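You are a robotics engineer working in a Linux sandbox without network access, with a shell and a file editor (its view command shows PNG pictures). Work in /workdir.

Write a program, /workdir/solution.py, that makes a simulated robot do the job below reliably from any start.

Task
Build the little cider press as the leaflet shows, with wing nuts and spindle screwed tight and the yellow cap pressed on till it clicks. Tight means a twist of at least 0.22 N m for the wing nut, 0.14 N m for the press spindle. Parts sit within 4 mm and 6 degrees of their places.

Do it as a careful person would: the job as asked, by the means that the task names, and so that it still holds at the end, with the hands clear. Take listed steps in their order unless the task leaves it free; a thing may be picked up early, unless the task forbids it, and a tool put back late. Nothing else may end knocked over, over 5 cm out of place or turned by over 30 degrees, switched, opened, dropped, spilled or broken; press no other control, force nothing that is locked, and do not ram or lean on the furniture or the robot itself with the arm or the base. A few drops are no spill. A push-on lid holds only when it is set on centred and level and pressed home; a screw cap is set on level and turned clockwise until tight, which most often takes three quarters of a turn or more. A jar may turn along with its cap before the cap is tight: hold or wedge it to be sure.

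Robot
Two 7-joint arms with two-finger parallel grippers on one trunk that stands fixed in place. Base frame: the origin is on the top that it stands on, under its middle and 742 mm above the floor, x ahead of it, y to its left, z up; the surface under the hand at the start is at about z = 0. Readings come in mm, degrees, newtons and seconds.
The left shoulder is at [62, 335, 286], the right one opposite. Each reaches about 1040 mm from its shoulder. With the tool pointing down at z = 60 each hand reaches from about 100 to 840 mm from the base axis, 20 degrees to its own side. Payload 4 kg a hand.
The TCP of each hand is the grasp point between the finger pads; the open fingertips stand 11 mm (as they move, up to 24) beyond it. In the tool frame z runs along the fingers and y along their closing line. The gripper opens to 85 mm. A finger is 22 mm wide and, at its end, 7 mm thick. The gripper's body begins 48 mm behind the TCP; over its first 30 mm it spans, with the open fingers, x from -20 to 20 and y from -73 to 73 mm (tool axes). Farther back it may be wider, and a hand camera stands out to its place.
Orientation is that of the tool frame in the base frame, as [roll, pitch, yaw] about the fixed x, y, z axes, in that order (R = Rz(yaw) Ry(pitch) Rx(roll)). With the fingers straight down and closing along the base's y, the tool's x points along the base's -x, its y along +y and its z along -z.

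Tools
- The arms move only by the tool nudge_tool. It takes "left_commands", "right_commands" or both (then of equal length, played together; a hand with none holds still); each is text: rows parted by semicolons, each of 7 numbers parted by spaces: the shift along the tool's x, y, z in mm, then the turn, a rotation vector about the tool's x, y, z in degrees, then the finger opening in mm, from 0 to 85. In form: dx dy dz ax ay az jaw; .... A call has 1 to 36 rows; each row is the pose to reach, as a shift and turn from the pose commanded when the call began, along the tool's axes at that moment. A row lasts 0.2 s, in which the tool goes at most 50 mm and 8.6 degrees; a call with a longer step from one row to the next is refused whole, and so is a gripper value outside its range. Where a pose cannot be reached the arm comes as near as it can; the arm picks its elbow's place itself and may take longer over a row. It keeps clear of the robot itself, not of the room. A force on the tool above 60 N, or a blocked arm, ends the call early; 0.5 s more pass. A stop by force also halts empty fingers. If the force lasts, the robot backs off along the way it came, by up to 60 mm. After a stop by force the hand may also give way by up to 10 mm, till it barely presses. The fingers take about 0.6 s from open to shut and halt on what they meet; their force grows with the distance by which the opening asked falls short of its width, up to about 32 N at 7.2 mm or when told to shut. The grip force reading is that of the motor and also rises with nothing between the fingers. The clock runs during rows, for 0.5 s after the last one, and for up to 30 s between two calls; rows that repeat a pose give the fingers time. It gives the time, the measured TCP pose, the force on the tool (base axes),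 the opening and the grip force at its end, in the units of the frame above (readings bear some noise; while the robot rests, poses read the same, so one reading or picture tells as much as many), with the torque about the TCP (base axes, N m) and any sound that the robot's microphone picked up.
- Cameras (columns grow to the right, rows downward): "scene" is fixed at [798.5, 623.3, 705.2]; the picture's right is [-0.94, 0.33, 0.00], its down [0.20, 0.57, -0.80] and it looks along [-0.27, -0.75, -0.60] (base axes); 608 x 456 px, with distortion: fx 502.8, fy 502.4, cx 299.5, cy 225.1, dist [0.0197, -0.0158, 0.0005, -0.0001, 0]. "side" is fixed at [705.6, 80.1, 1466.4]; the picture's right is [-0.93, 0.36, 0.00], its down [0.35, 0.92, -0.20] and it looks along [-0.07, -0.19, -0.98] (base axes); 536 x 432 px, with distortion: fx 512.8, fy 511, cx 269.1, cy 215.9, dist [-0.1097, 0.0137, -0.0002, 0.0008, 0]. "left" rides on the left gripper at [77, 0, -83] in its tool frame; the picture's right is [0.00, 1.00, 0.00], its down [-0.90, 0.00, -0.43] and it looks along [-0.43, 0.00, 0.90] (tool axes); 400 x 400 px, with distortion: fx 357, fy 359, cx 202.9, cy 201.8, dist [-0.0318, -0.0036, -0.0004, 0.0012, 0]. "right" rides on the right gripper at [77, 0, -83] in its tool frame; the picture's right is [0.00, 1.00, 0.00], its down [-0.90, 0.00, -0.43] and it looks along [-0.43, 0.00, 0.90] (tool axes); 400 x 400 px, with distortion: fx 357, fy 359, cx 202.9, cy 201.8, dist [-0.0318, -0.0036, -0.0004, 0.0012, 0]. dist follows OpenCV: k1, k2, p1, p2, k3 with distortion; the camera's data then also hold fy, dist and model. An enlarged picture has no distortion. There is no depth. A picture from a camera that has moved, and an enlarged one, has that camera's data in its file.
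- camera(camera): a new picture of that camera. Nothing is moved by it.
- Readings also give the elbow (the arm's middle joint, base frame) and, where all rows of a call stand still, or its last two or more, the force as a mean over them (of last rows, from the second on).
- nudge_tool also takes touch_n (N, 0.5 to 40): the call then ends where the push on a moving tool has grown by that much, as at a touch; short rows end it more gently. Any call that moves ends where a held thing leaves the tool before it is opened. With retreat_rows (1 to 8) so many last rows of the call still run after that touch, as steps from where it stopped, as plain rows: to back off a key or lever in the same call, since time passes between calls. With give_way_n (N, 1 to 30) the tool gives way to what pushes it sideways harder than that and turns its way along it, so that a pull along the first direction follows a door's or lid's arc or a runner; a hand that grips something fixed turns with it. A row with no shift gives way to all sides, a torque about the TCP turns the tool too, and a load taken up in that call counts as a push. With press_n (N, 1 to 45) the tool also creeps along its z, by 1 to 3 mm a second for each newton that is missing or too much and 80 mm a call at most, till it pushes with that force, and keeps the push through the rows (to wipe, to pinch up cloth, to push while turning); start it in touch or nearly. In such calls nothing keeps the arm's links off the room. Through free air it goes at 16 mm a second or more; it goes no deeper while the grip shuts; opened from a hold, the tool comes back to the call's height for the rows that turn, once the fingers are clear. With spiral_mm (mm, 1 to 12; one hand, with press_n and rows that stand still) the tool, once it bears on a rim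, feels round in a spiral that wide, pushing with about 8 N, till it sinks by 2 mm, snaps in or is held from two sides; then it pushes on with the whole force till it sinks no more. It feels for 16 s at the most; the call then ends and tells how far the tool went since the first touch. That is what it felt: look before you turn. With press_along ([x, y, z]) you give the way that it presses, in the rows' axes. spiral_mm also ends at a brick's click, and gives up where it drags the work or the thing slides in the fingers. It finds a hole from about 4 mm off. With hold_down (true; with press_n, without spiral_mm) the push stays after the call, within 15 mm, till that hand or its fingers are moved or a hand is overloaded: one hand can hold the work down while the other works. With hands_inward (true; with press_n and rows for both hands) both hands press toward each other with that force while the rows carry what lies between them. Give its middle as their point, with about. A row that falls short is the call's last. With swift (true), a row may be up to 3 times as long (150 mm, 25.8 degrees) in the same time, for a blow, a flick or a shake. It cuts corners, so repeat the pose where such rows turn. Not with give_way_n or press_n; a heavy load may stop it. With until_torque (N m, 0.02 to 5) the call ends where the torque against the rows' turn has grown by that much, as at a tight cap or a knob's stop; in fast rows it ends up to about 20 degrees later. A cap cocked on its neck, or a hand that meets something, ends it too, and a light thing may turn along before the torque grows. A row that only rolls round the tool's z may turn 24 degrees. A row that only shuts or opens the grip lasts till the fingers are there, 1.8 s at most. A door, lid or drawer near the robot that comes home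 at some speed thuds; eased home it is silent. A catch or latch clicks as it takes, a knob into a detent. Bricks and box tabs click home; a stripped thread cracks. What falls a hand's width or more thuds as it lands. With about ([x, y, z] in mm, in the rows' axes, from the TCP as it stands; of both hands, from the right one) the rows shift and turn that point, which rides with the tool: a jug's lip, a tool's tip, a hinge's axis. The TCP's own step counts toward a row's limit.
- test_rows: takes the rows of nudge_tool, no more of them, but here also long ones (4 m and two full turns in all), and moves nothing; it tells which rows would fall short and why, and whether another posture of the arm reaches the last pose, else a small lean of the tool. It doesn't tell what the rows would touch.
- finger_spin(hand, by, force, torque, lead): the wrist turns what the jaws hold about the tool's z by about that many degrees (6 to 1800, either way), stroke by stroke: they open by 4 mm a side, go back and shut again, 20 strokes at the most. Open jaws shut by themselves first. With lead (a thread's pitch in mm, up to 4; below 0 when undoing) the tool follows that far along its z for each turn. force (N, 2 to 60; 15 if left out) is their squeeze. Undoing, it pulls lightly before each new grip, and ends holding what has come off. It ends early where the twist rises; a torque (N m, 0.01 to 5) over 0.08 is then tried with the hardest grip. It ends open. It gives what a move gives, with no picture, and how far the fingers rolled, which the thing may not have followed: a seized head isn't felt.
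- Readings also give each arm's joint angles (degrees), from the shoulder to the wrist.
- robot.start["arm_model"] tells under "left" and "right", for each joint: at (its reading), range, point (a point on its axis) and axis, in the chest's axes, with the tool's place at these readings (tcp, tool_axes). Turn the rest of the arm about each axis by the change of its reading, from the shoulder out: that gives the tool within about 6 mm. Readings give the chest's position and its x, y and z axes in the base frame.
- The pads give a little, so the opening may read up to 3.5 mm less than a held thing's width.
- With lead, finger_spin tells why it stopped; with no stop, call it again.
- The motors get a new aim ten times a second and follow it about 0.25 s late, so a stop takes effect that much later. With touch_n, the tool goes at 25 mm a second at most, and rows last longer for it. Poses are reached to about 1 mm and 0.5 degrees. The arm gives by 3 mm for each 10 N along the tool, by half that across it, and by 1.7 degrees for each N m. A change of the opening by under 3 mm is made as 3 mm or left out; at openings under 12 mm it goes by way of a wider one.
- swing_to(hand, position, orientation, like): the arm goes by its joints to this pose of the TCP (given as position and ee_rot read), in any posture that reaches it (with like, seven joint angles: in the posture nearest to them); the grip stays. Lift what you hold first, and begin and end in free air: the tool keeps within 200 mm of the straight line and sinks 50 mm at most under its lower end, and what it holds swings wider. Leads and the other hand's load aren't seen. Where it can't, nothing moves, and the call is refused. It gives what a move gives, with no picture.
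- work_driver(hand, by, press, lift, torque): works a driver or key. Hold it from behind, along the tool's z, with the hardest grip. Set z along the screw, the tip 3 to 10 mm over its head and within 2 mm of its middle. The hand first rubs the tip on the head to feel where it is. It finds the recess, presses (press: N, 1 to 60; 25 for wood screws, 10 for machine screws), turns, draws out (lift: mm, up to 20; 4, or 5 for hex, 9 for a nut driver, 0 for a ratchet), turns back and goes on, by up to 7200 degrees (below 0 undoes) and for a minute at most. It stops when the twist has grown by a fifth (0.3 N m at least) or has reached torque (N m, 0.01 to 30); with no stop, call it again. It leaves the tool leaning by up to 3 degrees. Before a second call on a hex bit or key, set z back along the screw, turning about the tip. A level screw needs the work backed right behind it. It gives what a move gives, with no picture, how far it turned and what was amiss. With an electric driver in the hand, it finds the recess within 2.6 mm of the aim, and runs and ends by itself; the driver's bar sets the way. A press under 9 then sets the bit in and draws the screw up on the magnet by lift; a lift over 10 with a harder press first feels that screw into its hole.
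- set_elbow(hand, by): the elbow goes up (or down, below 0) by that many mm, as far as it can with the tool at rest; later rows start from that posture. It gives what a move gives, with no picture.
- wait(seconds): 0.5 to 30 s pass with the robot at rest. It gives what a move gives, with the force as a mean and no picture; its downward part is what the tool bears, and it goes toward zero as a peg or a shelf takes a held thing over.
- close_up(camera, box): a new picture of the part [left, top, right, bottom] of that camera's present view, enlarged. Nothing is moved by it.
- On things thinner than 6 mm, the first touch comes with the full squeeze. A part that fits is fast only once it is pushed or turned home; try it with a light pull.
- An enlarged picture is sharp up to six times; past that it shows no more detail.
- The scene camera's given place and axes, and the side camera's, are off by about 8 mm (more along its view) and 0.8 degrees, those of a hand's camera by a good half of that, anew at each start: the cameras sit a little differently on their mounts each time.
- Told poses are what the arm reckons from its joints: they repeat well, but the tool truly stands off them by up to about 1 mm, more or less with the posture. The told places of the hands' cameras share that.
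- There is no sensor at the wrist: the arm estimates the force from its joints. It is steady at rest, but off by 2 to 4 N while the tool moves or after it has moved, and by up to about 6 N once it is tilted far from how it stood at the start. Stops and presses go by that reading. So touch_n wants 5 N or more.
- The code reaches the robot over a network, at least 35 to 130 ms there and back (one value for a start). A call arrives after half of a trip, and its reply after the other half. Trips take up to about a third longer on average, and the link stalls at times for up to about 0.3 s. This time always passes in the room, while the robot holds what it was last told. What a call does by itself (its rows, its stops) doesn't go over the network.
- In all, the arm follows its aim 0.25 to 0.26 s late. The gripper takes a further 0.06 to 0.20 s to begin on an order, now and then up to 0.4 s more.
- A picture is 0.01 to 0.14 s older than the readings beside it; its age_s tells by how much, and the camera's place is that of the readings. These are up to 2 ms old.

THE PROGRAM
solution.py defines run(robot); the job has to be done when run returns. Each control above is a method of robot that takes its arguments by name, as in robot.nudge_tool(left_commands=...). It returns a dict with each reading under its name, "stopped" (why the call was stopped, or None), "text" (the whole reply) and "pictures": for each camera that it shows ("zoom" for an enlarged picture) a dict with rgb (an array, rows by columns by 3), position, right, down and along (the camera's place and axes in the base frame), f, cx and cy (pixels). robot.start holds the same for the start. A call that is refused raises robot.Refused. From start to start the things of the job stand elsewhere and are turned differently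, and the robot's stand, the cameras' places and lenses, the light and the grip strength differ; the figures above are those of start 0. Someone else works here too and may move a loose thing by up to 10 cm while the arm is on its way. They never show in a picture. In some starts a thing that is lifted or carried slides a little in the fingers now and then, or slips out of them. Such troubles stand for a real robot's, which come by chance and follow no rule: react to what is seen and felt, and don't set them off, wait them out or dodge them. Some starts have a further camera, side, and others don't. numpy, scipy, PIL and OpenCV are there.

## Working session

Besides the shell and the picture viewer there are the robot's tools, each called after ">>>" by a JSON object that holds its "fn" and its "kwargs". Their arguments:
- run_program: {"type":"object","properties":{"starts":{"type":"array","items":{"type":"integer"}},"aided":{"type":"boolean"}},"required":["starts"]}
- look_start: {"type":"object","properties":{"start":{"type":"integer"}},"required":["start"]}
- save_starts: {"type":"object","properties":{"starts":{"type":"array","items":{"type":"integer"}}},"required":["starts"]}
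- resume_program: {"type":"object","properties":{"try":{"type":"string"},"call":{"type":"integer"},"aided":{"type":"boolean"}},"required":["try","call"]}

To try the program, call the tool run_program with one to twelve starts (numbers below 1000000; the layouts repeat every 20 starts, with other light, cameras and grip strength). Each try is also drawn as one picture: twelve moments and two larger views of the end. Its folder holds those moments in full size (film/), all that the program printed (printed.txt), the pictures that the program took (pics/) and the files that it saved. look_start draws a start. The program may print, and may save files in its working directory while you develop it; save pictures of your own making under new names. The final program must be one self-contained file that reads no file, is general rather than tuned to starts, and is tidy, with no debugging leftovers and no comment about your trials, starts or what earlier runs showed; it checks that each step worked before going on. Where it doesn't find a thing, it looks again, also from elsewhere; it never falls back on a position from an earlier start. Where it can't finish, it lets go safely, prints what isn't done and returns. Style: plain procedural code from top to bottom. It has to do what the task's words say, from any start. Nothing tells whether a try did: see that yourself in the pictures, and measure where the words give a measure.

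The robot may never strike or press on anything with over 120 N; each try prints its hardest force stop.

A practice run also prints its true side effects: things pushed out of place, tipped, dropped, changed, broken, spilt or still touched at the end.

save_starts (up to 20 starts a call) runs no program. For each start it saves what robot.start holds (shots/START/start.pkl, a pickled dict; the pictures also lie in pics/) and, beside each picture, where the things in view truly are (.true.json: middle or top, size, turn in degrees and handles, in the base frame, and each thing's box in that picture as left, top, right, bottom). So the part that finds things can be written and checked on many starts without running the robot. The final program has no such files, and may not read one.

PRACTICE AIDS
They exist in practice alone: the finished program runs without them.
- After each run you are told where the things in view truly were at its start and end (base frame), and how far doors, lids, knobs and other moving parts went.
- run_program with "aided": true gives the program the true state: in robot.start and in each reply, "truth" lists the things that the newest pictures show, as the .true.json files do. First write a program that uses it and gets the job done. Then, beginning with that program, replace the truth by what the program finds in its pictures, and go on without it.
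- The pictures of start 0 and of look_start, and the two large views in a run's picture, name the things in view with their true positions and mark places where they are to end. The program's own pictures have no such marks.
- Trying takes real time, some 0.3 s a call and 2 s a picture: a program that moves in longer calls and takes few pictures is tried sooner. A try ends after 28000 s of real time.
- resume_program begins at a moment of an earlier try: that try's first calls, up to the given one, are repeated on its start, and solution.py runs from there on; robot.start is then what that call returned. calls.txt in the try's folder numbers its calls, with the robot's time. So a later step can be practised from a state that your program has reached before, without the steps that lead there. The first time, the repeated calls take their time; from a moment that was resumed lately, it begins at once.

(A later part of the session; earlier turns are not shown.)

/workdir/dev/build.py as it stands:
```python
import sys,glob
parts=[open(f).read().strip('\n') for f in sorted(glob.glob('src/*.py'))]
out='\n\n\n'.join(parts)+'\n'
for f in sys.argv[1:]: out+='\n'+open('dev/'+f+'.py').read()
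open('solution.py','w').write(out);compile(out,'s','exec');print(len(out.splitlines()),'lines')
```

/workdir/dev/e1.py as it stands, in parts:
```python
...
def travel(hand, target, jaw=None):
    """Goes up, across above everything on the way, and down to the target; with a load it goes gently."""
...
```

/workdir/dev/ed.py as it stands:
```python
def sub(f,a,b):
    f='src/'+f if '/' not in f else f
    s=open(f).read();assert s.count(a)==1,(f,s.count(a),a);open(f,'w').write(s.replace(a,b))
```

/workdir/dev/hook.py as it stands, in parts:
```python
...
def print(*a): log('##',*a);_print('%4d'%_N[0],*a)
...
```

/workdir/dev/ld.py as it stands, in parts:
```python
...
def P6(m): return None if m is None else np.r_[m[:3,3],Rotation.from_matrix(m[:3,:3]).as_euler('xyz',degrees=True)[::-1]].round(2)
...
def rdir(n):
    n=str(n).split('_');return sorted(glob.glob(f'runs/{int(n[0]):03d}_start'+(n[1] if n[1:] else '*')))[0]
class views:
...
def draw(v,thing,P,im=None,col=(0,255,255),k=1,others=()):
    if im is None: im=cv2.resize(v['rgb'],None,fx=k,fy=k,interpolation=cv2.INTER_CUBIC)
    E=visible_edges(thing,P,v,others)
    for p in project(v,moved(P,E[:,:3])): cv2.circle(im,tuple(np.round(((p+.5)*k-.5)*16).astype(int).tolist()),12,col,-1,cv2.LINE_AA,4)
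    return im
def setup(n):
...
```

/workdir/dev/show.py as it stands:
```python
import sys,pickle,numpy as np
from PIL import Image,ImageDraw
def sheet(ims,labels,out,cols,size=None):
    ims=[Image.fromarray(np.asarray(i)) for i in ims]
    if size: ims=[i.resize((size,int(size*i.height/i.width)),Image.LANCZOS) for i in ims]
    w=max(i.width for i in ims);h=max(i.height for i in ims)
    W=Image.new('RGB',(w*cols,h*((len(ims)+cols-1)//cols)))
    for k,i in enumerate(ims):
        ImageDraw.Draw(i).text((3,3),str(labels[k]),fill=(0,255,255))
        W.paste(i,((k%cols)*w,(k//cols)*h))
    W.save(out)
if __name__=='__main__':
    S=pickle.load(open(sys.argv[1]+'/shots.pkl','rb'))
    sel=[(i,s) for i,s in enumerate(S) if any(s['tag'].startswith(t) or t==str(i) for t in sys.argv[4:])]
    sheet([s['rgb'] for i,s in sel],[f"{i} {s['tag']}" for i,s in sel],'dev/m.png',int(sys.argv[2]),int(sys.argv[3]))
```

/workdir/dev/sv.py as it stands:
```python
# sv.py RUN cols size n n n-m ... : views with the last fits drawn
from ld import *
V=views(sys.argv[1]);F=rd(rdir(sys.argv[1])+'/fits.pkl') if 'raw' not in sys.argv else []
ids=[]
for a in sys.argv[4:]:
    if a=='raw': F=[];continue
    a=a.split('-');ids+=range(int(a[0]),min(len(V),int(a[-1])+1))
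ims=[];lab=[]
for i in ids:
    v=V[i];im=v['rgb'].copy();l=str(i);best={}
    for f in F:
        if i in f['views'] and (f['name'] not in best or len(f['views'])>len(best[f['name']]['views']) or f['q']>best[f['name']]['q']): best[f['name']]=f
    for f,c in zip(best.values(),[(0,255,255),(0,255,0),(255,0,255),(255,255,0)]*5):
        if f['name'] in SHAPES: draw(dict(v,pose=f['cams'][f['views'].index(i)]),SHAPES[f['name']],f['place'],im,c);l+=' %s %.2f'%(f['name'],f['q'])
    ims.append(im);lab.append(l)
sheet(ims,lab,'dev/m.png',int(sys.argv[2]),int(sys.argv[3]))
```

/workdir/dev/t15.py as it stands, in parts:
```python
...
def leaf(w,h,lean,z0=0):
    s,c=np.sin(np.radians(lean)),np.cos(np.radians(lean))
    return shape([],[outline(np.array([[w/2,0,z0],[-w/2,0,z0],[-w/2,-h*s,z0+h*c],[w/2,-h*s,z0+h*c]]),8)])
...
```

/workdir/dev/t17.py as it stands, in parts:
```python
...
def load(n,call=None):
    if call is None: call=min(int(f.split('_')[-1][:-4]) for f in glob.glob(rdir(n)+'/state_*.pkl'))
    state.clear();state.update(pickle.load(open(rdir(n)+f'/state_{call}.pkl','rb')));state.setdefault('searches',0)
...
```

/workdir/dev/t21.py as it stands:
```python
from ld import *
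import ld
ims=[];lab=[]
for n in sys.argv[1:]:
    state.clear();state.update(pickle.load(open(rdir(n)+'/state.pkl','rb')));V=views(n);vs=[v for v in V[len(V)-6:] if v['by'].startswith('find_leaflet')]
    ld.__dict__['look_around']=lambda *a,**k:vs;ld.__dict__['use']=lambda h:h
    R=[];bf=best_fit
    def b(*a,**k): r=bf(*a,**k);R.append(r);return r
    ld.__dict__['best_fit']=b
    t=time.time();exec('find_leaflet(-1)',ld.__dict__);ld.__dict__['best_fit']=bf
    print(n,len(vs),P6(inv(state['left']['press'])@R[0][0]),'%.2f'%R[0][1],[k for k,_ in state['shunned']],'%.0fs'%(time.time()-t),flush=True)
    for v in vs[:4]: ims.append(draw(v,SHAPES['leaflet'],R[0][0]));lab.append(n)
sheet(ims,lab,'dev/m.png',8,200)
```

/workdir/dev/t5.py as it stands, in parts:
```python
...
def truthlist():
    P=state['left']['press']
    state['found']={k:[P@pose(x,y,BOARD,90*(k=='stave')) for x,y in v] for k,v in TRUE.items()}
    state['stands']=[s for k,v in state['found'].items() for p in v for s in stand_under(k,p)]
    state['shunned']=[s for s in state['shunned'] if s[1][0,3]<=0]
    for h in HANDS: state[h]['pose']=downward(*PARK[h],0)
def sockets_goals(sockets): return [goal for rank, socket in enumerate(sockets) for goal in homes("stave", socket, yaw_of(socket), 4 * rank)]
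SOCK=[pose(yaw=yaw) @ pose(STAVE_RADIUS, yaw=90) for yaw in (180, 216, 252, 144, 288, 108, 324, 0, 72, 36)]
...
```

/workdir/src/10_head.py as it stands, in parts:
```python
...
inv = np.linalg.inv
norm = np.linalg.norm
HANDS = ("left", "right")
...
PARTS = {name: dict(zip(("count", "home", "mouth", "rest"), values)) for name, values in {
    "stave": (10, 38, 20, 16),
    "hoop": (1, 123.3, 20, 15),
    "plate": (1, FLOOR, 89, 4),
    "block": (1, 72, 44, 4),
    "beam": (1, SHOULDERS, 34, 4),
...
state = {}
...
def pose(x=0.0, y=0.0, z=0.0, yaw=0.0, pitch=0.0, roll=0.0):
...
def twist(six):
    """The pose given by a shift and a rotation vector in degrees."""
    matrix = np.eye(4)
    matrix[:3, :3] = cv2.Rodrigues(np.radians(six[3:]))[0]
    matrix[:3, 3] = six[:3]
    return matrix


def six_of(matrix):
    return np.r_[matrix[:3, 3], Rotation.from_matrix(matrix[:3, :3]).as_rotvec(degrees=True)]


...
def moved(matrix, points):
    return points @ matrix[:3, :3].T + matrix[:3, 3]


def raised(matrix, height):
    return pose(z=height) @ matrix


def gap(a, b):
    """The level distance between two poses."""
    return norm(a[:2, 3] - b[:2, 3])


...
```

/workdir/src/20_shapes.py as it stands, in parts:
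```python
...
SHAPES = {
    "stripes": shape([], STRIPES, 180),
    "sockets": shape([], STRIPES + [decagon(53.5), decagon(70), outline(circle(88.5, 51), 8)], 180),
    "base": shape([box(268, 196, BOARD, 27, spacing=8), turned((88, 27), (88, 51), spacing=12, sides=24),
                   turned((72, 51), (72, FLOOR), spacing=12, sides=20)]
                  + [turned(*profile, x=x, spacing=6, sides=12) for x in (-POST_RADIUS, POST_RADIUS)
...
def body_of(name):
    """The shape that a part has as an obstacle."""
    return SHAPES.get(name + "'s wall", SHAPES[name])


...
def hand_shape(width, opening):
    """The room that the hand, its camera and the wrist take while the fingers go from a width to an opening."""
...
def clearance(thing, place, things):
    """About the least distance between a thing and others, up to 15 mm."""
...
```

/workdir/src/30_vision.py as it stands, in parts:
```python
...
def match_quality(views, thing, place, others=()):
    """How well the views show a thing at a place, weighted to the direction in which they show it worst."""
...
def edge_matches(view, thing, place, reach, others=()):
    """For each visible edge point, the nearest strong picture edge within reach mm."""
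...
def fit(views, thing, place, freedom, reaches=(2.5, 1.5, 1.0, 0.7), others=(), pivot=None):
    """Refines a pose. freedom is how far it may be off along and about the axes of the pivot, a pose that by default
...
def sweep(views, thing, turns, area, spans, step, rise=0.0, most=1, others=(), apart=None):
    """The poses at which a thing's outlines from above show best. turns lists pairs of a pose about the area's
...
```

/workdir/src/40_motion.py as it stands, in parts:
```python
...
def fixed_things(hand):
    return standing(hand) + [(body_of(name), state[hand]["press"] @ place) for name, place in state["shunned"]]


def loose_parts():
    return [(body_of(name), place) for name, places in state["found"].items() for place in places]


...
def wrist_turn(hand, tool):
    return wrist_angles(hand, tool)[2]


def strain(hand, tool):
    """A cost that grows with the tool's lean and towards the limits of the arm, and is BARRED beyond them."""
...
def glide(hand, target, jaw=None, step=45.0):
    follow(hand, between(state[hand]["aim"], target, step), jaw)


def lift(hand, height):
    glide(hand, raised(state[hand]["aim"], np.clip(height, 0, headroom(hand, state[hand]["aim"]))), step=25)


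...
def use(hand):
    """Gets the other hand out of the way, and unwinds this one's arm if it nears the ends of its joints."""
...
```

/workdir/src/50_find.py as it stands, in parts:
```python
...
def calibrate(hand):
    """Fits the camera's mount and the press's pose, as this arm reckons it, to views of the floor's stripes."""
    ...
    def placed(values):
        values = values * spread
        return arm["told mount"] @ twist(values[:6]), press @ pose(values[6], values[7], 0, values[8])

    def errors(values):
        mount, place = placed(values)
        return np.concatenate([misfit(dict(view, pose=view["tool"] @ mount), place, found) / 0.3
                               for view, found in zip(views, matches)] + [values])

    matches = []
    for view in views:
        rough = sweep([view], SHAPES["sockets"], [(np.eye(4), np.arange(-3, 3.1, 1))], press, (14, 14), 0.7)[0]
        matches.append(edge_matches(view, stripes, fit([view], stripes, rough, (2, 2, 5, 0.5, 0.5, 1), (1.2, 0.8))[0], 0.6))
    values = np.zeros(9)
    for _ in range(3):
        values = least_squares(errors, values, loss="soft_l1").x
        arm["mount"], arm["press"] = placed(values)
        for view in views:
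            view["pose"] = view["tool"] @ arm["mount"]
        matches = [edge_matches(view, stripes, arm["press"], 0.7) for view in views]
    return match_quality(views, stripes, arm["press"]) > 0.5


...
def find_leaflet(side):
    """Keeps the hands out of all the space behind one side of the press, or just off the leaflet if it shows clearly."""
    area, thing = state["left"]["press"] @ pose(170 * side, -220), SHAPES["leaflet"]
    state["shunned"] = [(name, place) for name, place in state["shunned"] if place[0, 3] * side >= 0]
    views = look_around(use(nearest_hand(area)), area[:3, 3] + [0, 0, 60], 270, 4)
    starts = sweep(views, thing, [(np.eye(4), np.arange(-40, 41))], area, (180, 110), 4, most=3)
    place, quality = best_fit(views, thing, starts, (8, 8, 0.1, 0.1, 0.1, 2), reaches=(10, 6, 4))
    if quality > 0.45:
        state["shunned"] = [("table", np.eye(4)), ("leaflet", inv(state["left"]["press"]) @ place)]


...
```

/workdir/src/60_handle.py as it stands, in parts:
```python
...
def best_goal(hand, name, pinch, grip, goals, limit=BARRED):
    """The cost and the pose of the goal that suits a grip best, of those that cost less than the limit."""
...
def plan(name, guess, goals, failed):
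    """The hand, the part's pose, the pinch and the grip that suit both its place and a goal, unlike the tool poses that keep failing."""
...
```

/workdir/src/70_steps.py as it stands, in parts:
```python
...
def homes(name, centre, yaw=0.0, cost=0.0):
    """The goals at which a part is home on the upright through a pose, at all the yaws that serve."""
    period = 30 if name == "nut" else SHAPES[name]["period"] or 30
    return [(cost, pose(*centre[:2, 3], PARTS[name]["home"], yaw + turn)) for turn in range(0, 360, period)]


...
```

View /workdir/dev/m.png

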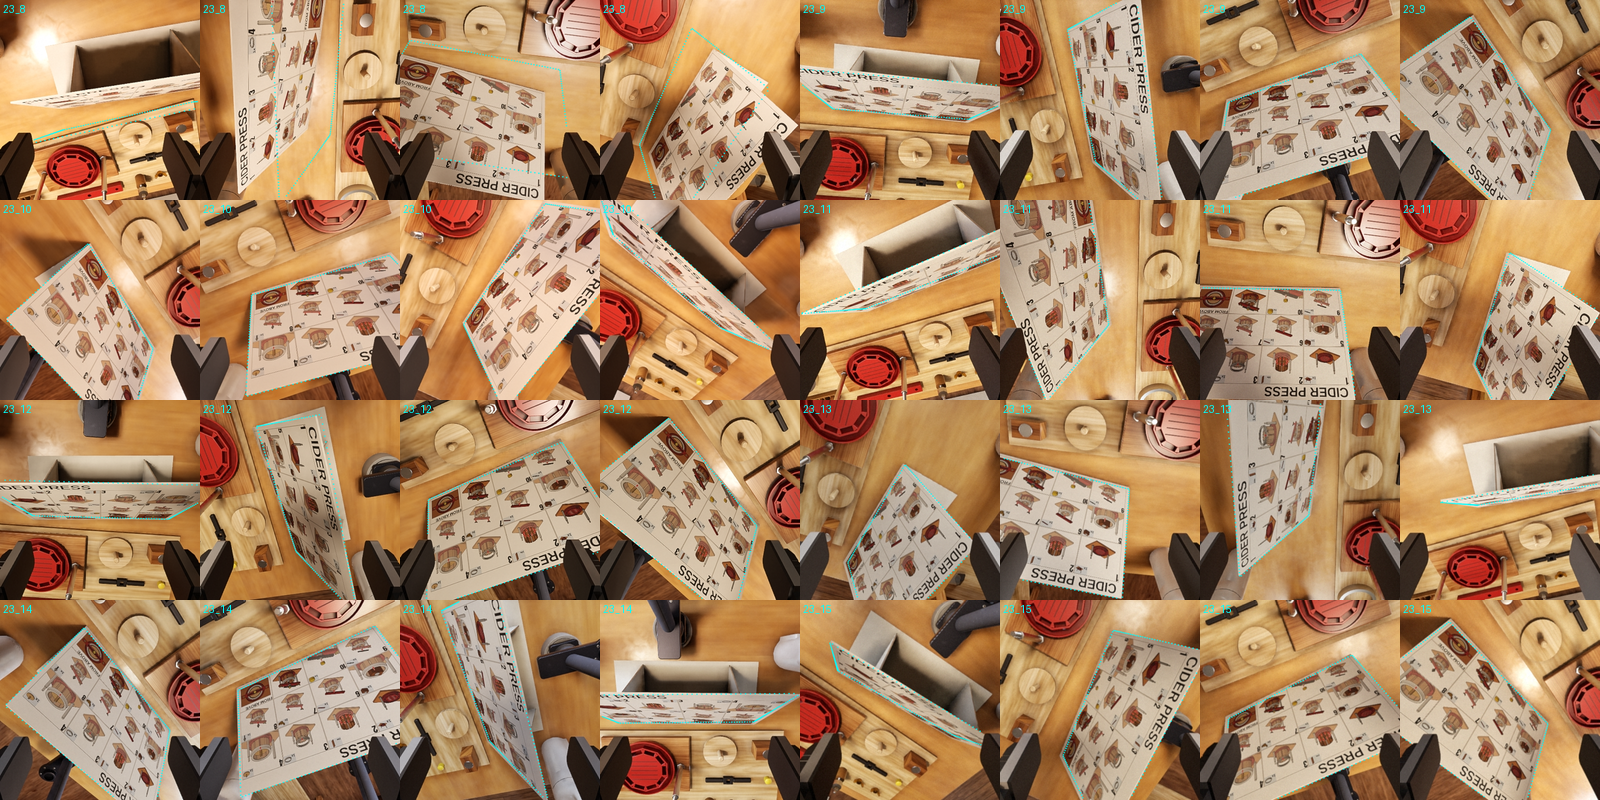

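```bash
cd /workdir && cat > dev/t22.py <<'EOF'
from ld import *
import ld
G=ld.__dict__
for k in('travel','glide','lift'): G[k]=lambda *a,**k:None
for n in sys.argv[1:]:
    st=pickle.load(open(rdir(n)+'/state.pkl','rb'));V=views(n);ids=[i for i in range(min(len(V),45)) if V[i]['by'].startswith('calibrate')]
    for k in range(0,len(ids),8):
        state.clear();state.update(pickle.loads(pickle.dumps(st)));vs=[dict(V[i]) for i in ids[k:k+8]];h=vs[0]['hand'];a=state[h];true=a['mount'];tp=a['press']
        a['press']=tp@pose(1.5,-1.5,0,.5) ;a['mount']=a['told mount']
        for v in vs: v['pose']=v['tool']@a['mount']
        it=iter(vs);G['look']=lambda *a,**k:next(it);t=time.time()
        r=calibrate(h);print(n,h,r,six_of(inv(a['told mount'])@a['mount']),six_of(inv(true)@a['mount']),six_of(inv(tp)@a['press'])[[0,1,5]],'%.1fs'%(time.time()-t),flush=True)
EOF
timeout 200 python3 dev/t22.py 23_12; cat > dev/e2.py <<'EOF'
from ed import sub
sub('src/50_find.py','''[(np.eye(4), np.arange(-3, 3.1, 1))], press, (14, 14), 0.7)[0]''','''[(pose(z=-18), np.arange(-3, 3.1, 1))], press, (22, 22), 1.2, 36)[0]''')
sub('src/50_find.py','''area, (180, 110), 4, most=3)''','''area, (260, 150), 4, most=6)''')
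sub('src/50_find.py','''    if quality > 0.45:
        state["shunned"]''','''    if quality > 0.35:
        state["shunned"]''')
EOF
PYTHONPATH=dev python3 dev/e2.py; (timeout 400 python3 dev/t22.py 23_12 23_8 23_9 23_10 23_11 23_13 23_14 23_15 > /tmp/a.txt 2>&1 &  timeout 400 python3 dev/t21.py 23_8 23_9 23_10 23_11 23_12 23_13 23_14 23_15; wait; cat /tmp/a.txt)
```

```text
23_12 right True [ 2.05  2.98  0.61 -0.16  0.28 -0.35] [-0.35  0.05 -0.25 -0.01  0.08 -0.15] [0.02 0.11 0.17] 0.7s
23_12 left True [  1.38  -6.4  -11.01  -0.18  -0.07   0.19] [-0.16 -0.92 -0.47 -0.18  0.05  0.06] [ 0.04 -0.01 -0.03] 0.7s
23_12 left True [  1.38  -5.83 -10.67  -0.06  -0.08   0.17] [-0.15 -0.35 -0.12 -0.06  0.05  0.03] [ 0.12 -0.06 -0.  ] 0.7s
23_12 right True [ 2.4   2.93  0.86 -0.15  0.19 -0.2 ] [-0. -0. -0. -0.  0. -0.] [ 0. -0. -0.] 0.6s
23_12 left True [  1.53  -5.49 -10.55  -0.    -0.13   0.14] [ 0. -0. -0. -0. -0.  0.] [-0.  0. -0.] 0.6s
23_8 4 [ 57.98 -74.45  -0.11 -21.36   0.17  -0.1 ] 0.14 ['table', "leaflet's space"] 2s
23_9 4 [-176.78 -162.16    1.25   -0.26   -0.47    0.74] 0.59 ['table', 'leaflet'] 2s
23_10 4 [ -96.16 -182.04    1.13   -5.28    0.73    0.67] 0.59 ['table', 'leaflet'] 2s
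23_11 4 [-260.21 -212.92    1.44    4.49    0.15    0.91] 0.51 ['table', 'leaflet'] 2s
23_12 4 [-174.64 -152.47    1.05    2.84    0.51    0.85] 0.53 ['table', 'leaflet'] 2s
23_13 4 [-295.88 -173.92   -0.36   -7.31   -0.68   -0.  ] 0.55 ['table', 'leaflet'] 2s
23_14 4 [-126.61 -134.45    1.4     0.44   -0.46    0.6 ] 0.51 ['table', 'leaflet'] 2s
23_15 4 [-197.35 -184.47    0.98    6.85   -0.89    0.57] 0.65 ['table', 'leaflet'] 2s
23_12 right True [ 2.05  2.98  0.61 -0.16  0.28 -0.35] [-0.36  0.05 -0.25 -0.01  0.09 -0.15] [0.02 0.11 0.18] 1.9s
23_12 left True [  1.38  -6.4  -11.01  -0.18  -0.07   0.19] [-0.16 -0.92 -0.47 -0.18  0.05  0.06] [ 0.04 -0.01 -0.03] 1.9s
23_12 left True [  1.38  -5.84 -10.67  -0.06  -0.08   0.17] [-0.15 -0.35 -0.12 -0.06  0.05  0.03] [ 0.12 -0.06 -0.  ] 1.8s
23_12 right True [ 2.4   2.93  0.86 -0.15  0.19 -0.2 ] [ 0.  0.  0.  0. -0. -0.] [-0. -0. -0.] 1.9s
23_12 left True [  1.53  -5.48 -10.55  -0.    -0.13   0.14] [-0. -0. -0. -0.  0.  0.] [-0.  0. -0.] 1.9s
23_8 left True [  1.71   1.71 -12.35  -0.01   0.03   0.14] [-0.04 -0.05 -0.   -0.01  0.01 -0.01] [0.01 0.   0.02] 1.9s
23_8 right True [-0.7  -3.33  3.94 -0.17  0.19 -0.94] [-0. -0.  0. -0.  0.  0.] [0. 0. 0.] 1.8s
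23_9 right True [-7.14 -5.71  1.88 -0.29  0.15  0.3 ] [-0.  0.  0.  0. -0.  0.] [-0.  0.  0.] 1.8s
23_9 left True [-0.51  2.56 -3.32 -0.33 -0.06  0.08] [ 0. -0. -0. -0. -0.  0.] [-0. -0. -0.] 1.8s
23_10 right True [ 3.7  -0.87 -8.08 -0.05 -0.25  0.24] [-0. -0. -0. -0.  0. -0.] [0. 0. 0.] 2.0s
23_10 left True [-0.    1.59  2.98 -0.33 -0.12  0.45] [ 0. -0.  0.  0. -0. -0.] [0. 0. 0.] 1.9s
23_11 left True [ 1.16  6.06  2.35 -0.35  0.16  0.33] [ 0. -0. -0. -0. -0.  0.] [-0.  0.  0.] 1.8s
23_11 right True [ 0.56  1.51 -2.63  0.27 -0.15 -0.22] [ 0. -0. -0. -0. -0.  0.] [ 0.  0. -0.] 1.8s
23_13 left True [ 2.99  1.59  2.25 -0.53 -0.25 -0.26] [-0. -0.  0. -0.  0. -0.] [-0.  0. -0.] 1.7s
23_13 right True [ 1.13  2.17  1.43  0.1  -0.15  0.16] [ 0.   -0.02  0.   -0.    0.    0.02] [-0.04  0.01 -0.02] 1.9s
23_14 right True [ 0.18  2.16 -4.74  0.07 -0.02 -0.09] [ 0.  0.  0.  0. -0. -0.] [-0. -0.  0.] 1.9s
23_14 left True [ 1.71 -0.37 -1.9  -0.27 -0.03  0.2 ] [ 0.  0. -0.  0. -0. -0.] [-0.  0.  0.] 1.9s
23_15 right True [ 5.1  -0.12 -0.74 -0.5   0.08 -0.  ] [ 0. -0. -0. -0.  0.  0.] [ 0.  0. -0.] 1.9s
23_15 left True [-4.51  0.17 -0.62 -0.19 -0.05  0.05] [-0.  0.  0.  0.  0.  0.] [ 0. -0. -0.] 1.8s
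```

```bash
cd /workdir && cat > dev/t22.py <<'EOF'
from ld import *
import ld
G=ld.__dict__
for k in('travel','glide','lift'): G[k]=lambda *a,**k:None
rng=np.random.default_rng(0);sw=sweep
def old(views,thing,turns,area,*a): return sw(views,thing,[(np.eye(4), np.arange(-3, 3.1, 1))], area, (14, 14), 0.7)
for n in sys.argv[1:]:
    st=pickle.load(open(rdir(n)+'/state.pkl','rb'));V=views(n);ids=[i for i in range(min(len(V),45)) if V[i]['by'].startswith('calibrate')]
    for k in range(0,min(16,len(ids)),8):
      out={}
      for trial in range(5):
        d=pose(*rng.uniform(-6,6,2),0,rng.uniform(-1.5,1.5))
        for nm,f in(('old',old),('new',sw)):
            G['sweep']=f
            state.clear();state.update(pickle.loads(pickle.dumps(st)));vs=[dict(V[i]) for i in ids[k:k+8]];h=vs[0]['hand'];a=state[h];true=a['mount'];tp=a['press']
            a['press']=tp@d if trial else pose(455,-145.3,0,-89.8) if n=='23_12' else tp;a['mount']=a['told mount']
            for v in vs: v['pose']=v['tool']@a['mount']
            it=iter(vs);G['look']=lambda *a,**k:next(it);t=time.time()
            r=calibrate(h);out.setdefault(nm,[]).append((bool(r),round(float(np.abs(six_of(inv(true)@a['mount'])[:3]).max()),1)))
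      print(n,h,out,flush=True)
EOF
(timeout 400 python3 dev/t22.py 23_12 23_8 23_9 23_10  > /tmp/a.txt 2>&1 &  timeout 400 python3 dev/t22.py 23_11 23_13 22_2 22_4; wait; cat /tmp/a.txt); timeout 100 python3 dev/sv.py 23_12 8 200 raw 1-16
```

```text
23_11 left {'old': [(True, 0.0), (True, 0.0), (True, 0.0), (True, 0.0), (True, 0.0)], 'new': [(True, 0.0), (True, 0.0), (True, 0.0), (True, 0.0), (True, 0.0)]}
23_11 right {'old': [(True, 0.0), (True, 0.0), (True, 0.0), (True, 0.0), (True, 0.0)], 'new': [(True, 0.0), (True, 0.0), (True, 0.0), (True, 0.0), (True, 0.0)]}
23_13 left {'old': [(True, 0.0), (True, 0.0), (True, 0.0), (True, 0.0), (True, 0.0)], 'new': [(True, 0.0), (True, 0.0), (True, 0.0), (True, 0.0), (True, 0.0)]}
23_13 right {'old': [(True, 0.0), (True, 0.0), (True, 0.0), (True, 0.0), (True, 0.0)], 'new': [(True, 0.0), (True, 0.0), (True, 0.0), (True, 0.0), (True, 0.0)]}
23_12 right {'old': [(True, 0.4), (True, 0.4), (True, 0.4), (True, 0.4), (True, 0.4)], 'new': [(True, 0.4), (True, 0.4), (True, 0.4), (True, 0.4), (True, 0.4)]}
23_12 left {'old': [(False, 17.9), (True, 0.9), (True, 0.9), (True, 0.9), (False, 17.7)], 'new': [(True, 0.9), (True, 0.9), (True, 0.9), (True, 0.9), (True, 0.9)]}
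23_8 left {'old': [(True, 0.0), (True, 0.0), (True, 0.0), (True, 0.0), (True, 0.0)], 'new': [(True, 0.0), (True, 0.0), (True, 0.0), (True, 0.0), (True, 0.0)]}
23_8 right {'old': [(True, 0.0), (True, 0.0), (True, 0.0), (True, 0.0), (True, 0.0)], 'new': [(True, 0.0), (True, 0.0), (True, 0.0), (True, 0.0), (True, 0.0)]}
23_9 right {'old': [(True, 0.0), (True, 0.0), (True, 0.0), (True, 0.0), (True, 0.0)], 'new': [(True, 0.0), (True, 0.0), (True, 0.0), (True, 0.0), (True, 0.0)]}
23_9 left {'old': [(True, 0.0), (True, 0.0), (True, 0.0), (True, 0.0), (True, 0.0)], 'new': [(True, 0.0), (True, 0.0), (True, 0.0), (True, 0.0), (True, 0.0)]}
23_10 right {'old': [(True, 0.0), (True, 0.0), (True, 0.0), (True, 0.0), (True, 0.0)], 'new': [(True, 0.0), (True, 0.0), (True, 0.0), (True, 0.0), (True, 0.0)]}
23_10 left {'old': [(True, 0.0), (True, 0.0), (True, 0.0), (True, 0.0), (True, 0.0)], 'new': [(True, 0.0), (True, 0.0), (True, 0.0), (True, 0.0), (True, 0.0)]}Traceback (most recent call last):
  File "/workdir/dev/t22.py", line 8, in <module>
    st=pickle.load(open(rdir(n)+'/state.pkl','rb'));V=views(n);ids=[i for i in range(min(len(V),45)) if V[i]['by'].startswith('calibrate')]
                   ~~~~^^^^^^^^^^^^^^^^^^^^^^^^^^^
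FileNotFoundError: [Errno 2] No such file or directory: 'runs/022_start2/state.pkl'
```

View /workdir/dev/m.png

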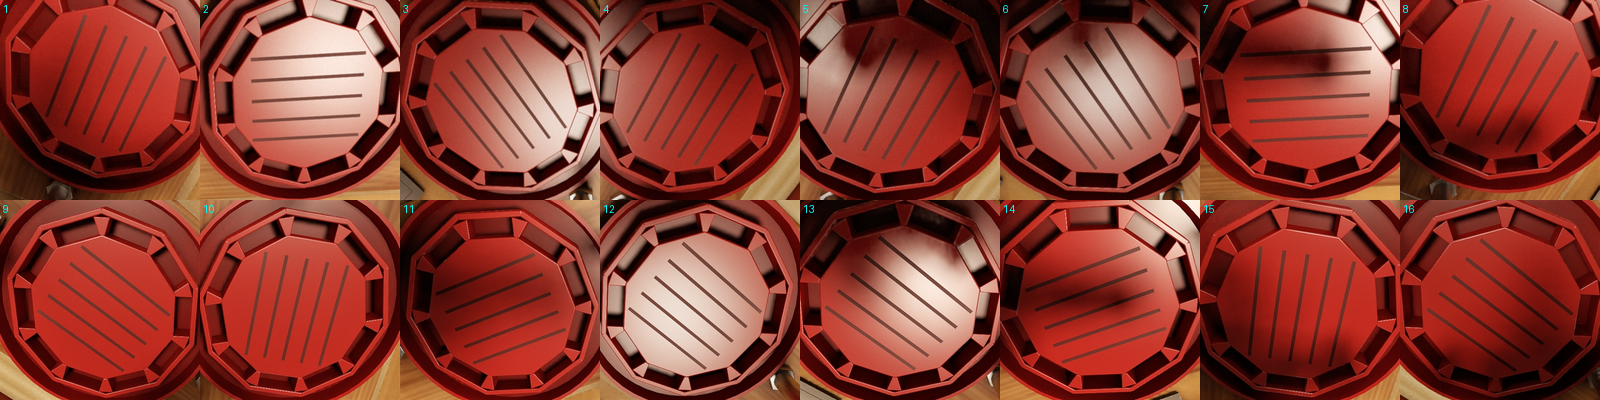

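```bash
cd /workdir && cat > dev/e2.py <<'EOF'
from ed import sub
sub('src/50_find.py','''        arm["mount"], arm["press"] = placed(values)
        for view in views:
            view["pose"] = view["tool"] @ arm["mount"]
        matches = [edge_matches(view, stripes, arm["press"], 0.7) for view in views]
    return match_quality(views, stripes, arm["press"]) > 0.5
''','''        mount, place = placed(values)
        for view in views:
            view["pose"] = view["tool"] @ mount
        matches = [edge_matches(view, stripes, place, 0.7) for view in views]
    if match_quality(views, stripes, place) < 0.5:
        return False
    arm.update(mount=mount, press=place)
    return True
''')
EOF
PYTHONPATH=dev python3 dev/e2.py; timeout 100 python3 dev/t22.py 23_9 | cut -c1-150; cat > dev/t23.py <<'EOF'
from ld import *
n='23_8';state.update(pickle.load(open(rdir(n)+'/state.pkl','rb')));V=views(n);vs=V[len(V)-4:];P=state['left']['press'];th=SHAPES['leaflet']
st=sweep(vs,th,[(np.eye(4),np.arange(-60,61))],P@pose(-200,-250),(300,200),4,most=30)
R=sorted([fit(vs,th,s,(8,8,.1,.1,.1,2),(10,6,4))+(i,) for i,s in enumerate(st)],key=lambda r:-r[1])
for r in R[:3]: print(P6(inv(P)@r[0]),r[1:])
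sheet([draw(v,th,R[0][0]) for v in vs],['']*4,'dev/m.png',4,400)
EOF
timeout 200 python3 dev/t23.py
```

```text
23_9 right {'old': [(True, 0.0), (True, 0.0), (True, 0.0), (True, 0.0), (True, 0.0)], 'new': [(True, 0.0), (True, 0.0), (True, 0.0), (True, 0.0), (Tru
23_9 left {'old': [(True, 0.0), (True, 0.0), (True, 0.0), (True, 0.0), (True, 0.0)], 'new': [(True, 0.0), (True, 0.0), (True, 0.0), (True, 0.0), (True
[-244.08 -180.13    0.04   -9.29    0.47    0.34] (np.float64(0.48038565951704765), 0)
[ -41.08 -213.25    0.52  -10.36    0.46    0.43] (np.float64(0.4099881228165923), 27)
[-299.8  -329.56    0.46   -9.16    0.23    0.3 ] (np.float64(0.15908924925151466), 10)
```

View /workdir/dev/m.png

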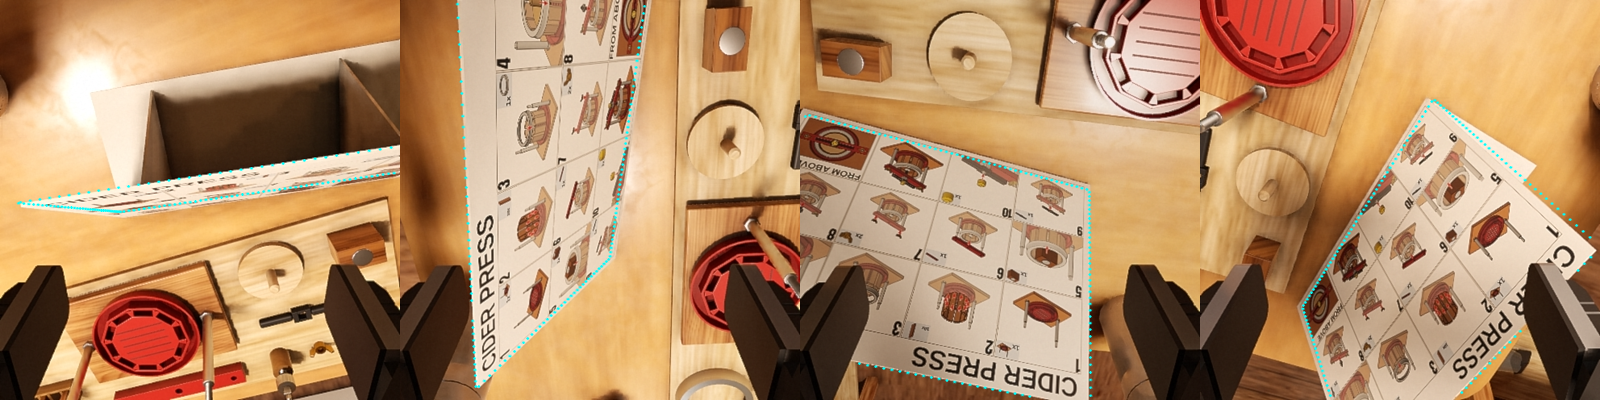

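```bash
cd /workdir && cat > dev/e2.py <<'EOF'
from ed import sub
sub('src/50_find.py','''area, (260, 150), 4, most=6)''','''area, (240, 140), 6, most=20, apart=30)''')
sub('src/50_find.py','''    if quality > 0.35:
        state["shunned"]''','''    if quality > 0.45:
        state["shunned"]''')
EOF
PYTHONPATH=dev python3 dev/e2.py; timeout 400 python3 dev/t21.py 23_8 23_9 23_10 23_11 23_12 23_13 23_14 23_15
```

```text
23_8 4 [-244.02 -181.19   -0.3    -9.4     0.61    0.11] 0.45 ['table', "leaflet's space"] 2s
23_9 4 [-173.8  -163.36    1.6    -1.09   -0.68    0.83] 0.63 ['table', 'leaflet'] 2s
23_10 4 [ -98.09 -179.17    1.39   -3.33   -0.25    0.6 ] 0.50 ['table', 'leaflet'] 1s
23_11 4 [-260.34 -219.45    0.13    5.43    0.09    0.23] 0.43 ['table', "leaflet's space"] 1s
23_12 4 [-176.75 -152.1     1.26    3.39    0.81    0.96] 0.55 ['table', 'leaflet'] 2s
23_13 4 [-295.58 -172.17    0.15   -8.43    0.07    0.24] 0.50 ['table', 'leaflet'] 2s
23_14 4 [-125.52 -135.23    1.21    0.45   -0.74    0.51] 0.51 ['table', 'leaflet'] 2s
23_15 4 [-197.41 -183.95    1.19    6.68   -0.68    0.7 ] 0.65 ['table', 'leaflet'] 2s
```

```bash
cd /workdir && sed -i 's/(8, 8, 0.1, 0.1, 0.1, 2), reaches=(10, 6, 4))/(8, 8, 2, 1, 1, 2), reaches=(12, 8, 6, 4, 3))/' src/50_find.py && timeout 400 python3 dev/t21.py 23_8 23_9 23_10 23_11 23_12 23_13 23_14 23_15; cat > dev/t24.py <<'EOF'
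# dry run of the motion layer with a fake robot: plan + travel for all parts with real leaflet
from t5 import *
import ld
G=ld.__dict__
class Fake:
    Refused=RuntimeError
    def nudge_tool(s,**k):
        h=[x for x in HANDS if x+'_commands' in k][0];rows=np.array([[float(v) for v in r.split()] for r in k[h+'_commands'].split(';')])
        assert len(rows)<=36
        prev=np.eye(4);a=state[h]
        for r in rows:
            T=twist(r[:6]);d=six_of(inv(prev)@T);assert norm(d[:3])<=50 and (norm(d[3:])<=8.6 or (norm(d[3:5])<.1 and abs(d[5])<=24)),d
            prev=T;s.path.append((h,a['aim']@T,a['load']))
        a['pose']=a['aim']@prev;a['joints']=[0,20,0,70,0,90,wrist_turn(h,a['pose'])*(1 if h=='right' else -1)];return {'stopped':None}
F=Fake()
for n,leaf in(('23_9',(-174,-163,-1)),('23_14',(-125,-135,0)),('23_13',(-295,-172,-8))):
    setup(n);truthlist();state['robot']=F;F.path=[];state['shunned']=[('table',np.eye(4)),('leaflet',pose(leaf[0],leaf[1],0,leaf[2]))]
    for h in HANDS: state[h].update(aim=state[h]['pose'],width=30,joints=[0,20,0,70,0,90,0])
    def go(name,goals):
        guess=state['found'][name].pop(0);hand,place,pinch,grip=plan(name,guess,goals,[]);arm=state[use(hand)];F.path=[];t=time.time()
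        travel(hand,place@grip@pose(z=-60));glide(hand,place@grip);arm.update(load=name,pinch=pinch,grip=grip);lift(hand,30);n0=len(F.path)
        goal=best_goal(hand,name,pinch,grip,goals)[1];travel(hand,raised(goal@grip,PARTS[name]['mouth']+15))
        things=fixed_things(hand)+loose_parts()
        c=min(clearance(hand_shape(pinch['width'],pinch['width']+6),T,things) for h,T,l in F.path);c2=min(clearance(body_of(name),T@inv(grip),things) for h,T,l in F.path[n0:])
        W=moved(inv(arm['press']),np.array([T[:3,3] for h,T,l in F.path[n0:]]))
        print(n,name,hand,'hand %.0f load %.0f'%(c,c2),'rows',len(W),'y %.0f..%.0f zmax %.0f'%(W[:,1].min(),W[:,1].max(),W[:,2].max()),'strain %.0f'%max(strain(h,T) for h,T,l in F.path),'%.1fs'%(time.time()-t),flush=True)
        arm['load']=None;home=inv(arm['press'])@goal;state['built'].append((name,home));return home
    S=list(SOCK);c=np.eye(4)
    while S:
        h=go('stave',sockets_goals(S));S=[s for s in S if gap(s,h)>10]
    for k in('hoop','plate','block','beam'): go(k,homes(k,c))
    for x in(-108,108): go('nut',homes('nut',pose(x)))
    go('spindle',homes('spindle',c,2));go('handle',homes('handle',c));go('cap',homes('cap',c))
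EOF
timeout 500 python3 dev/t24.py
```

```text
23_8 4 [-244.02 -180.61   -0.79   -9.35    0.58    0.32] 0.46 ['table', 'leaflet'] 2s
23_9 4 [-174.05 -162.92    2.79   -1.12   -0.84    0.83] 0.65 ['table', 'leaflet'] 2s
23_10 4 [ -94.16 -175.94    5.82   -4.56    0.07    1.52] 0.90 ['table', 'leaflet'] 2s
23_11 4 [-260.81 -217.89    1.39    5.92   -0.28    0.62] 0.50 ['table', 'leaflet'] 2s
23_12 4 [-177.13 -151.81    1.17    3.41    0.96    1.18] 0.56 ['table', 'leaflet'] 2s
23_13 4 [-295.55 -170.08    1.25   -7.93   -0.29    0.8 ] 0.61 ['table', 'leaflet'] 2s
23_14 4 [-125.1  -134.26    4.41   -0.38   -0.5     0.36] 0.61 ['table', 'leaflet'] 2s
23_15 4 [-198.92 -182.65    2.69    7.06   -0.86    0.99] 0.68 ['table', 'leaflet'] 2s
23_9 stave right hand 15 load 15 rows 28 y 0..104 zmax 212 strain 1 0.6s
23_9 stave right hand 15 load 5 rows 28 y -35..172 zmax 278 strain 1 0.5s
23_9 stave right hand 15 load 5 rows 27 y -57..120 zmax 277 strain 1 0.5s
23_9 stave right hand 15 load 5 rows 29 y 35..172 zmax 277 strain 1 0.6s
23_9 stave right hand 15 load 5 rows 27 y -75..104 zmax 277 strain 0 0.5s
23_9 stave right hand 15 load 5 rows 28 y 57..172 zmax 277 strain 0 0.6s
23_9 stave right hand 15 load 5 rows 33 y -64..104 zmax 331 strain 0 0.6s
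23_9 stave right hand 15 load 5 rows 38 y -0..172 zmax 335 strain 0 0.7s
23_9 stave right hand 15 load 5 rows 30 y 57..137 zmax 277 strain 0 0.7s
23_9 stave right hand 15 load 5 rows 32 y 35..172 zmax 297 strain 0 0.6s
23_9 hoop right hand 11 load 15 rows 27 y -56..31 zmax 257 strain 0 1.0s
23_9 plate right hand 15 load 15 rows 28 y -45..0 zmax 282 strain 0 1.0s
23_9 block left hand 15 load 11 rows 31 y -60..81 zmax 279 strain 2 0.8s
23_9 beam right hand 3 load 15 rows 19 y -0..160 zmax 248 strain 0 0.5s
23_9 nut left hand 2 load 11 rows 18 y -0..150 zmax 249 strain 0 0.7s
23_9 nut left hand 3 load 11 rows 34 y -3..160 zmax 251 strain 6 1.1s
23_9 spindle left hand 15 load 15 rows 20 y -0..150 zmax 291 strain 6 1.1s
23_9 handle right hand 3 load 15 rows 25 y 0..110 zmax 274 strain 0 0.9s
23_9 cap left hand 2 load 15 rows 27 y -0..148 zmax 274 strain 3 0.8s
23_14 stave right hand 15 load 15 rows 20 y -0..107 zmax 212 strain 1 0.3s
23_14 stave right hand 15 load 15 rows 26 y -57..173 zmax 266 strain 1 0.4s
23_14 stave right hand 15 load 5 rows 28 y -35..135 zmax 278 strain 1 0.4s
23_14 stave right hand 15 load 5 rows 29 y 35..173 zmax 277 strain 1 0.5s
23_14 stave right hand 15 load 5 rows 27 y -75..105 zmax 277 strain 1 0.5s
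23_14 stave right hand 15 load 5 rows 28 y 57..173 zmax 277 strain 1 0.5s
23_14 stave right hand 15 load 5 rows 33 y -64..105 zmax 331 strain 0 0.5s
23_14 stave right hand 15 load 5 rows 38 y -0..173 zmax 335 strain 0 0.6s
23_14 stave right hand 15 load 5 rows 30 y 57..138 zmax 277 strain 0 0.5s
23_14 stave right hand 15 load 5 rows 39 y 35..176 zmax 278 strain 1 0.7s
23_14 hoop right hand 11 load 15 rows 27 y -66..32 zmax 257 strain 2 1.0s
23_14 plate right hand 15 load 15 rows 28 y -46..-0 zmax 282 strain 0 1.0s
23_14 block left hand 15 load 11 rows 31 y -60..81 zmax 279 strain 3 0.7s
23_14 beam right hand 3 load 15 rows 19 y -0..160 zmax 248 strain 0 0.5s
23_14 nut left hand 3 load 11 rows 18 y -0..150 zmax 249 strain 0 0.6s
23_14 nut left hand 3 load 11 rows 35 y 0..161 zmax 249 strain 6 1.2s
23_14 spindle left hand 15 load 15 rows 21 y 0..150 zmax 291 strain 6 1.0s
23_14 handle left hand 2 load 15 rows 23 y -0..74 zmax 274 strain 0 0.7s
23_14 cap left hand 2 load 15 rows 28 y -32..60 zmax 274 strain 0 1.0s
23_13 stave right hand 15 load 15 rows 20 y 0..108 zmax 212 strain 0 0.4s
23_13 stave right hand 15 load 5 rows 28 y -35..174 zmax 278 strain 1 0.5s
23_13 stave right hand 15 load 5 rows 27 y -57..121 zmax 277 strain 0 0.4s
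23_13 stave right hand 15 load 5 rows 28 y 35..174 zmax 278 strain 1 0.5s
23_13 stave right hand 15 load 5 rows 27 y -74..106 zmax 278 strain 3 0.5s
23_13 stave right hand 15 load 5 rows 28 y 57..174 zmax 278 strain 1 0.5s
23_13 stave right hand 15 load 5 rows 31 y -63..106 zmax 335 strain 6 0.5s
23_13 stave right hand 15 load 5 rows 32 y 0..174 zmax 339 strain 4 0.5s
23_13 stave right hand 15 load 5 rows 29 y 52..106 zmax 279 strain 7 0.6s
23_13 stave right hand 15 load 5 rows 30 y 35..174 zmax 278 strain 6 0.6s
23_13 hoop right hand 10 load 15 rows 28 y -56..-33 zmax 257 strain 1 0.9s
23_13 plate left hand 15 load 15 rows 23 y -93..-0 zmax 282 strain 0 0.8s
23_13 block left hand 15 load 11 rows 32 y -60..0 zmax 279 strain 0 0.8s
23_13 beam left hand 3 load 15 rows 19 y 0..160 zmax 248 strain 1 0.5s
23_13 nut left hand 3 load 11 rows 24 y -0..150 zmax 249 strain 4 0.7s
23_13 nut left hand 3 load 11 rows 34 y -3..160 zmax 250 strain 8 1.2s
23_13 spindle left hand 15 load 15 rows 20 y 0..150 zmax 291 strain 3 1.0s
23_13 handle left hand 2 load 15 rows 24 y 0..110 zmax 274 strain 0 0.7s
23_13 cap left hand 2 load 15 rows 27 y -0..92 zmax 274 strain 3 1.0s
```

```bash
cd /workdir && python3 dev/build.py hook
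```

```text
1702 lines
```

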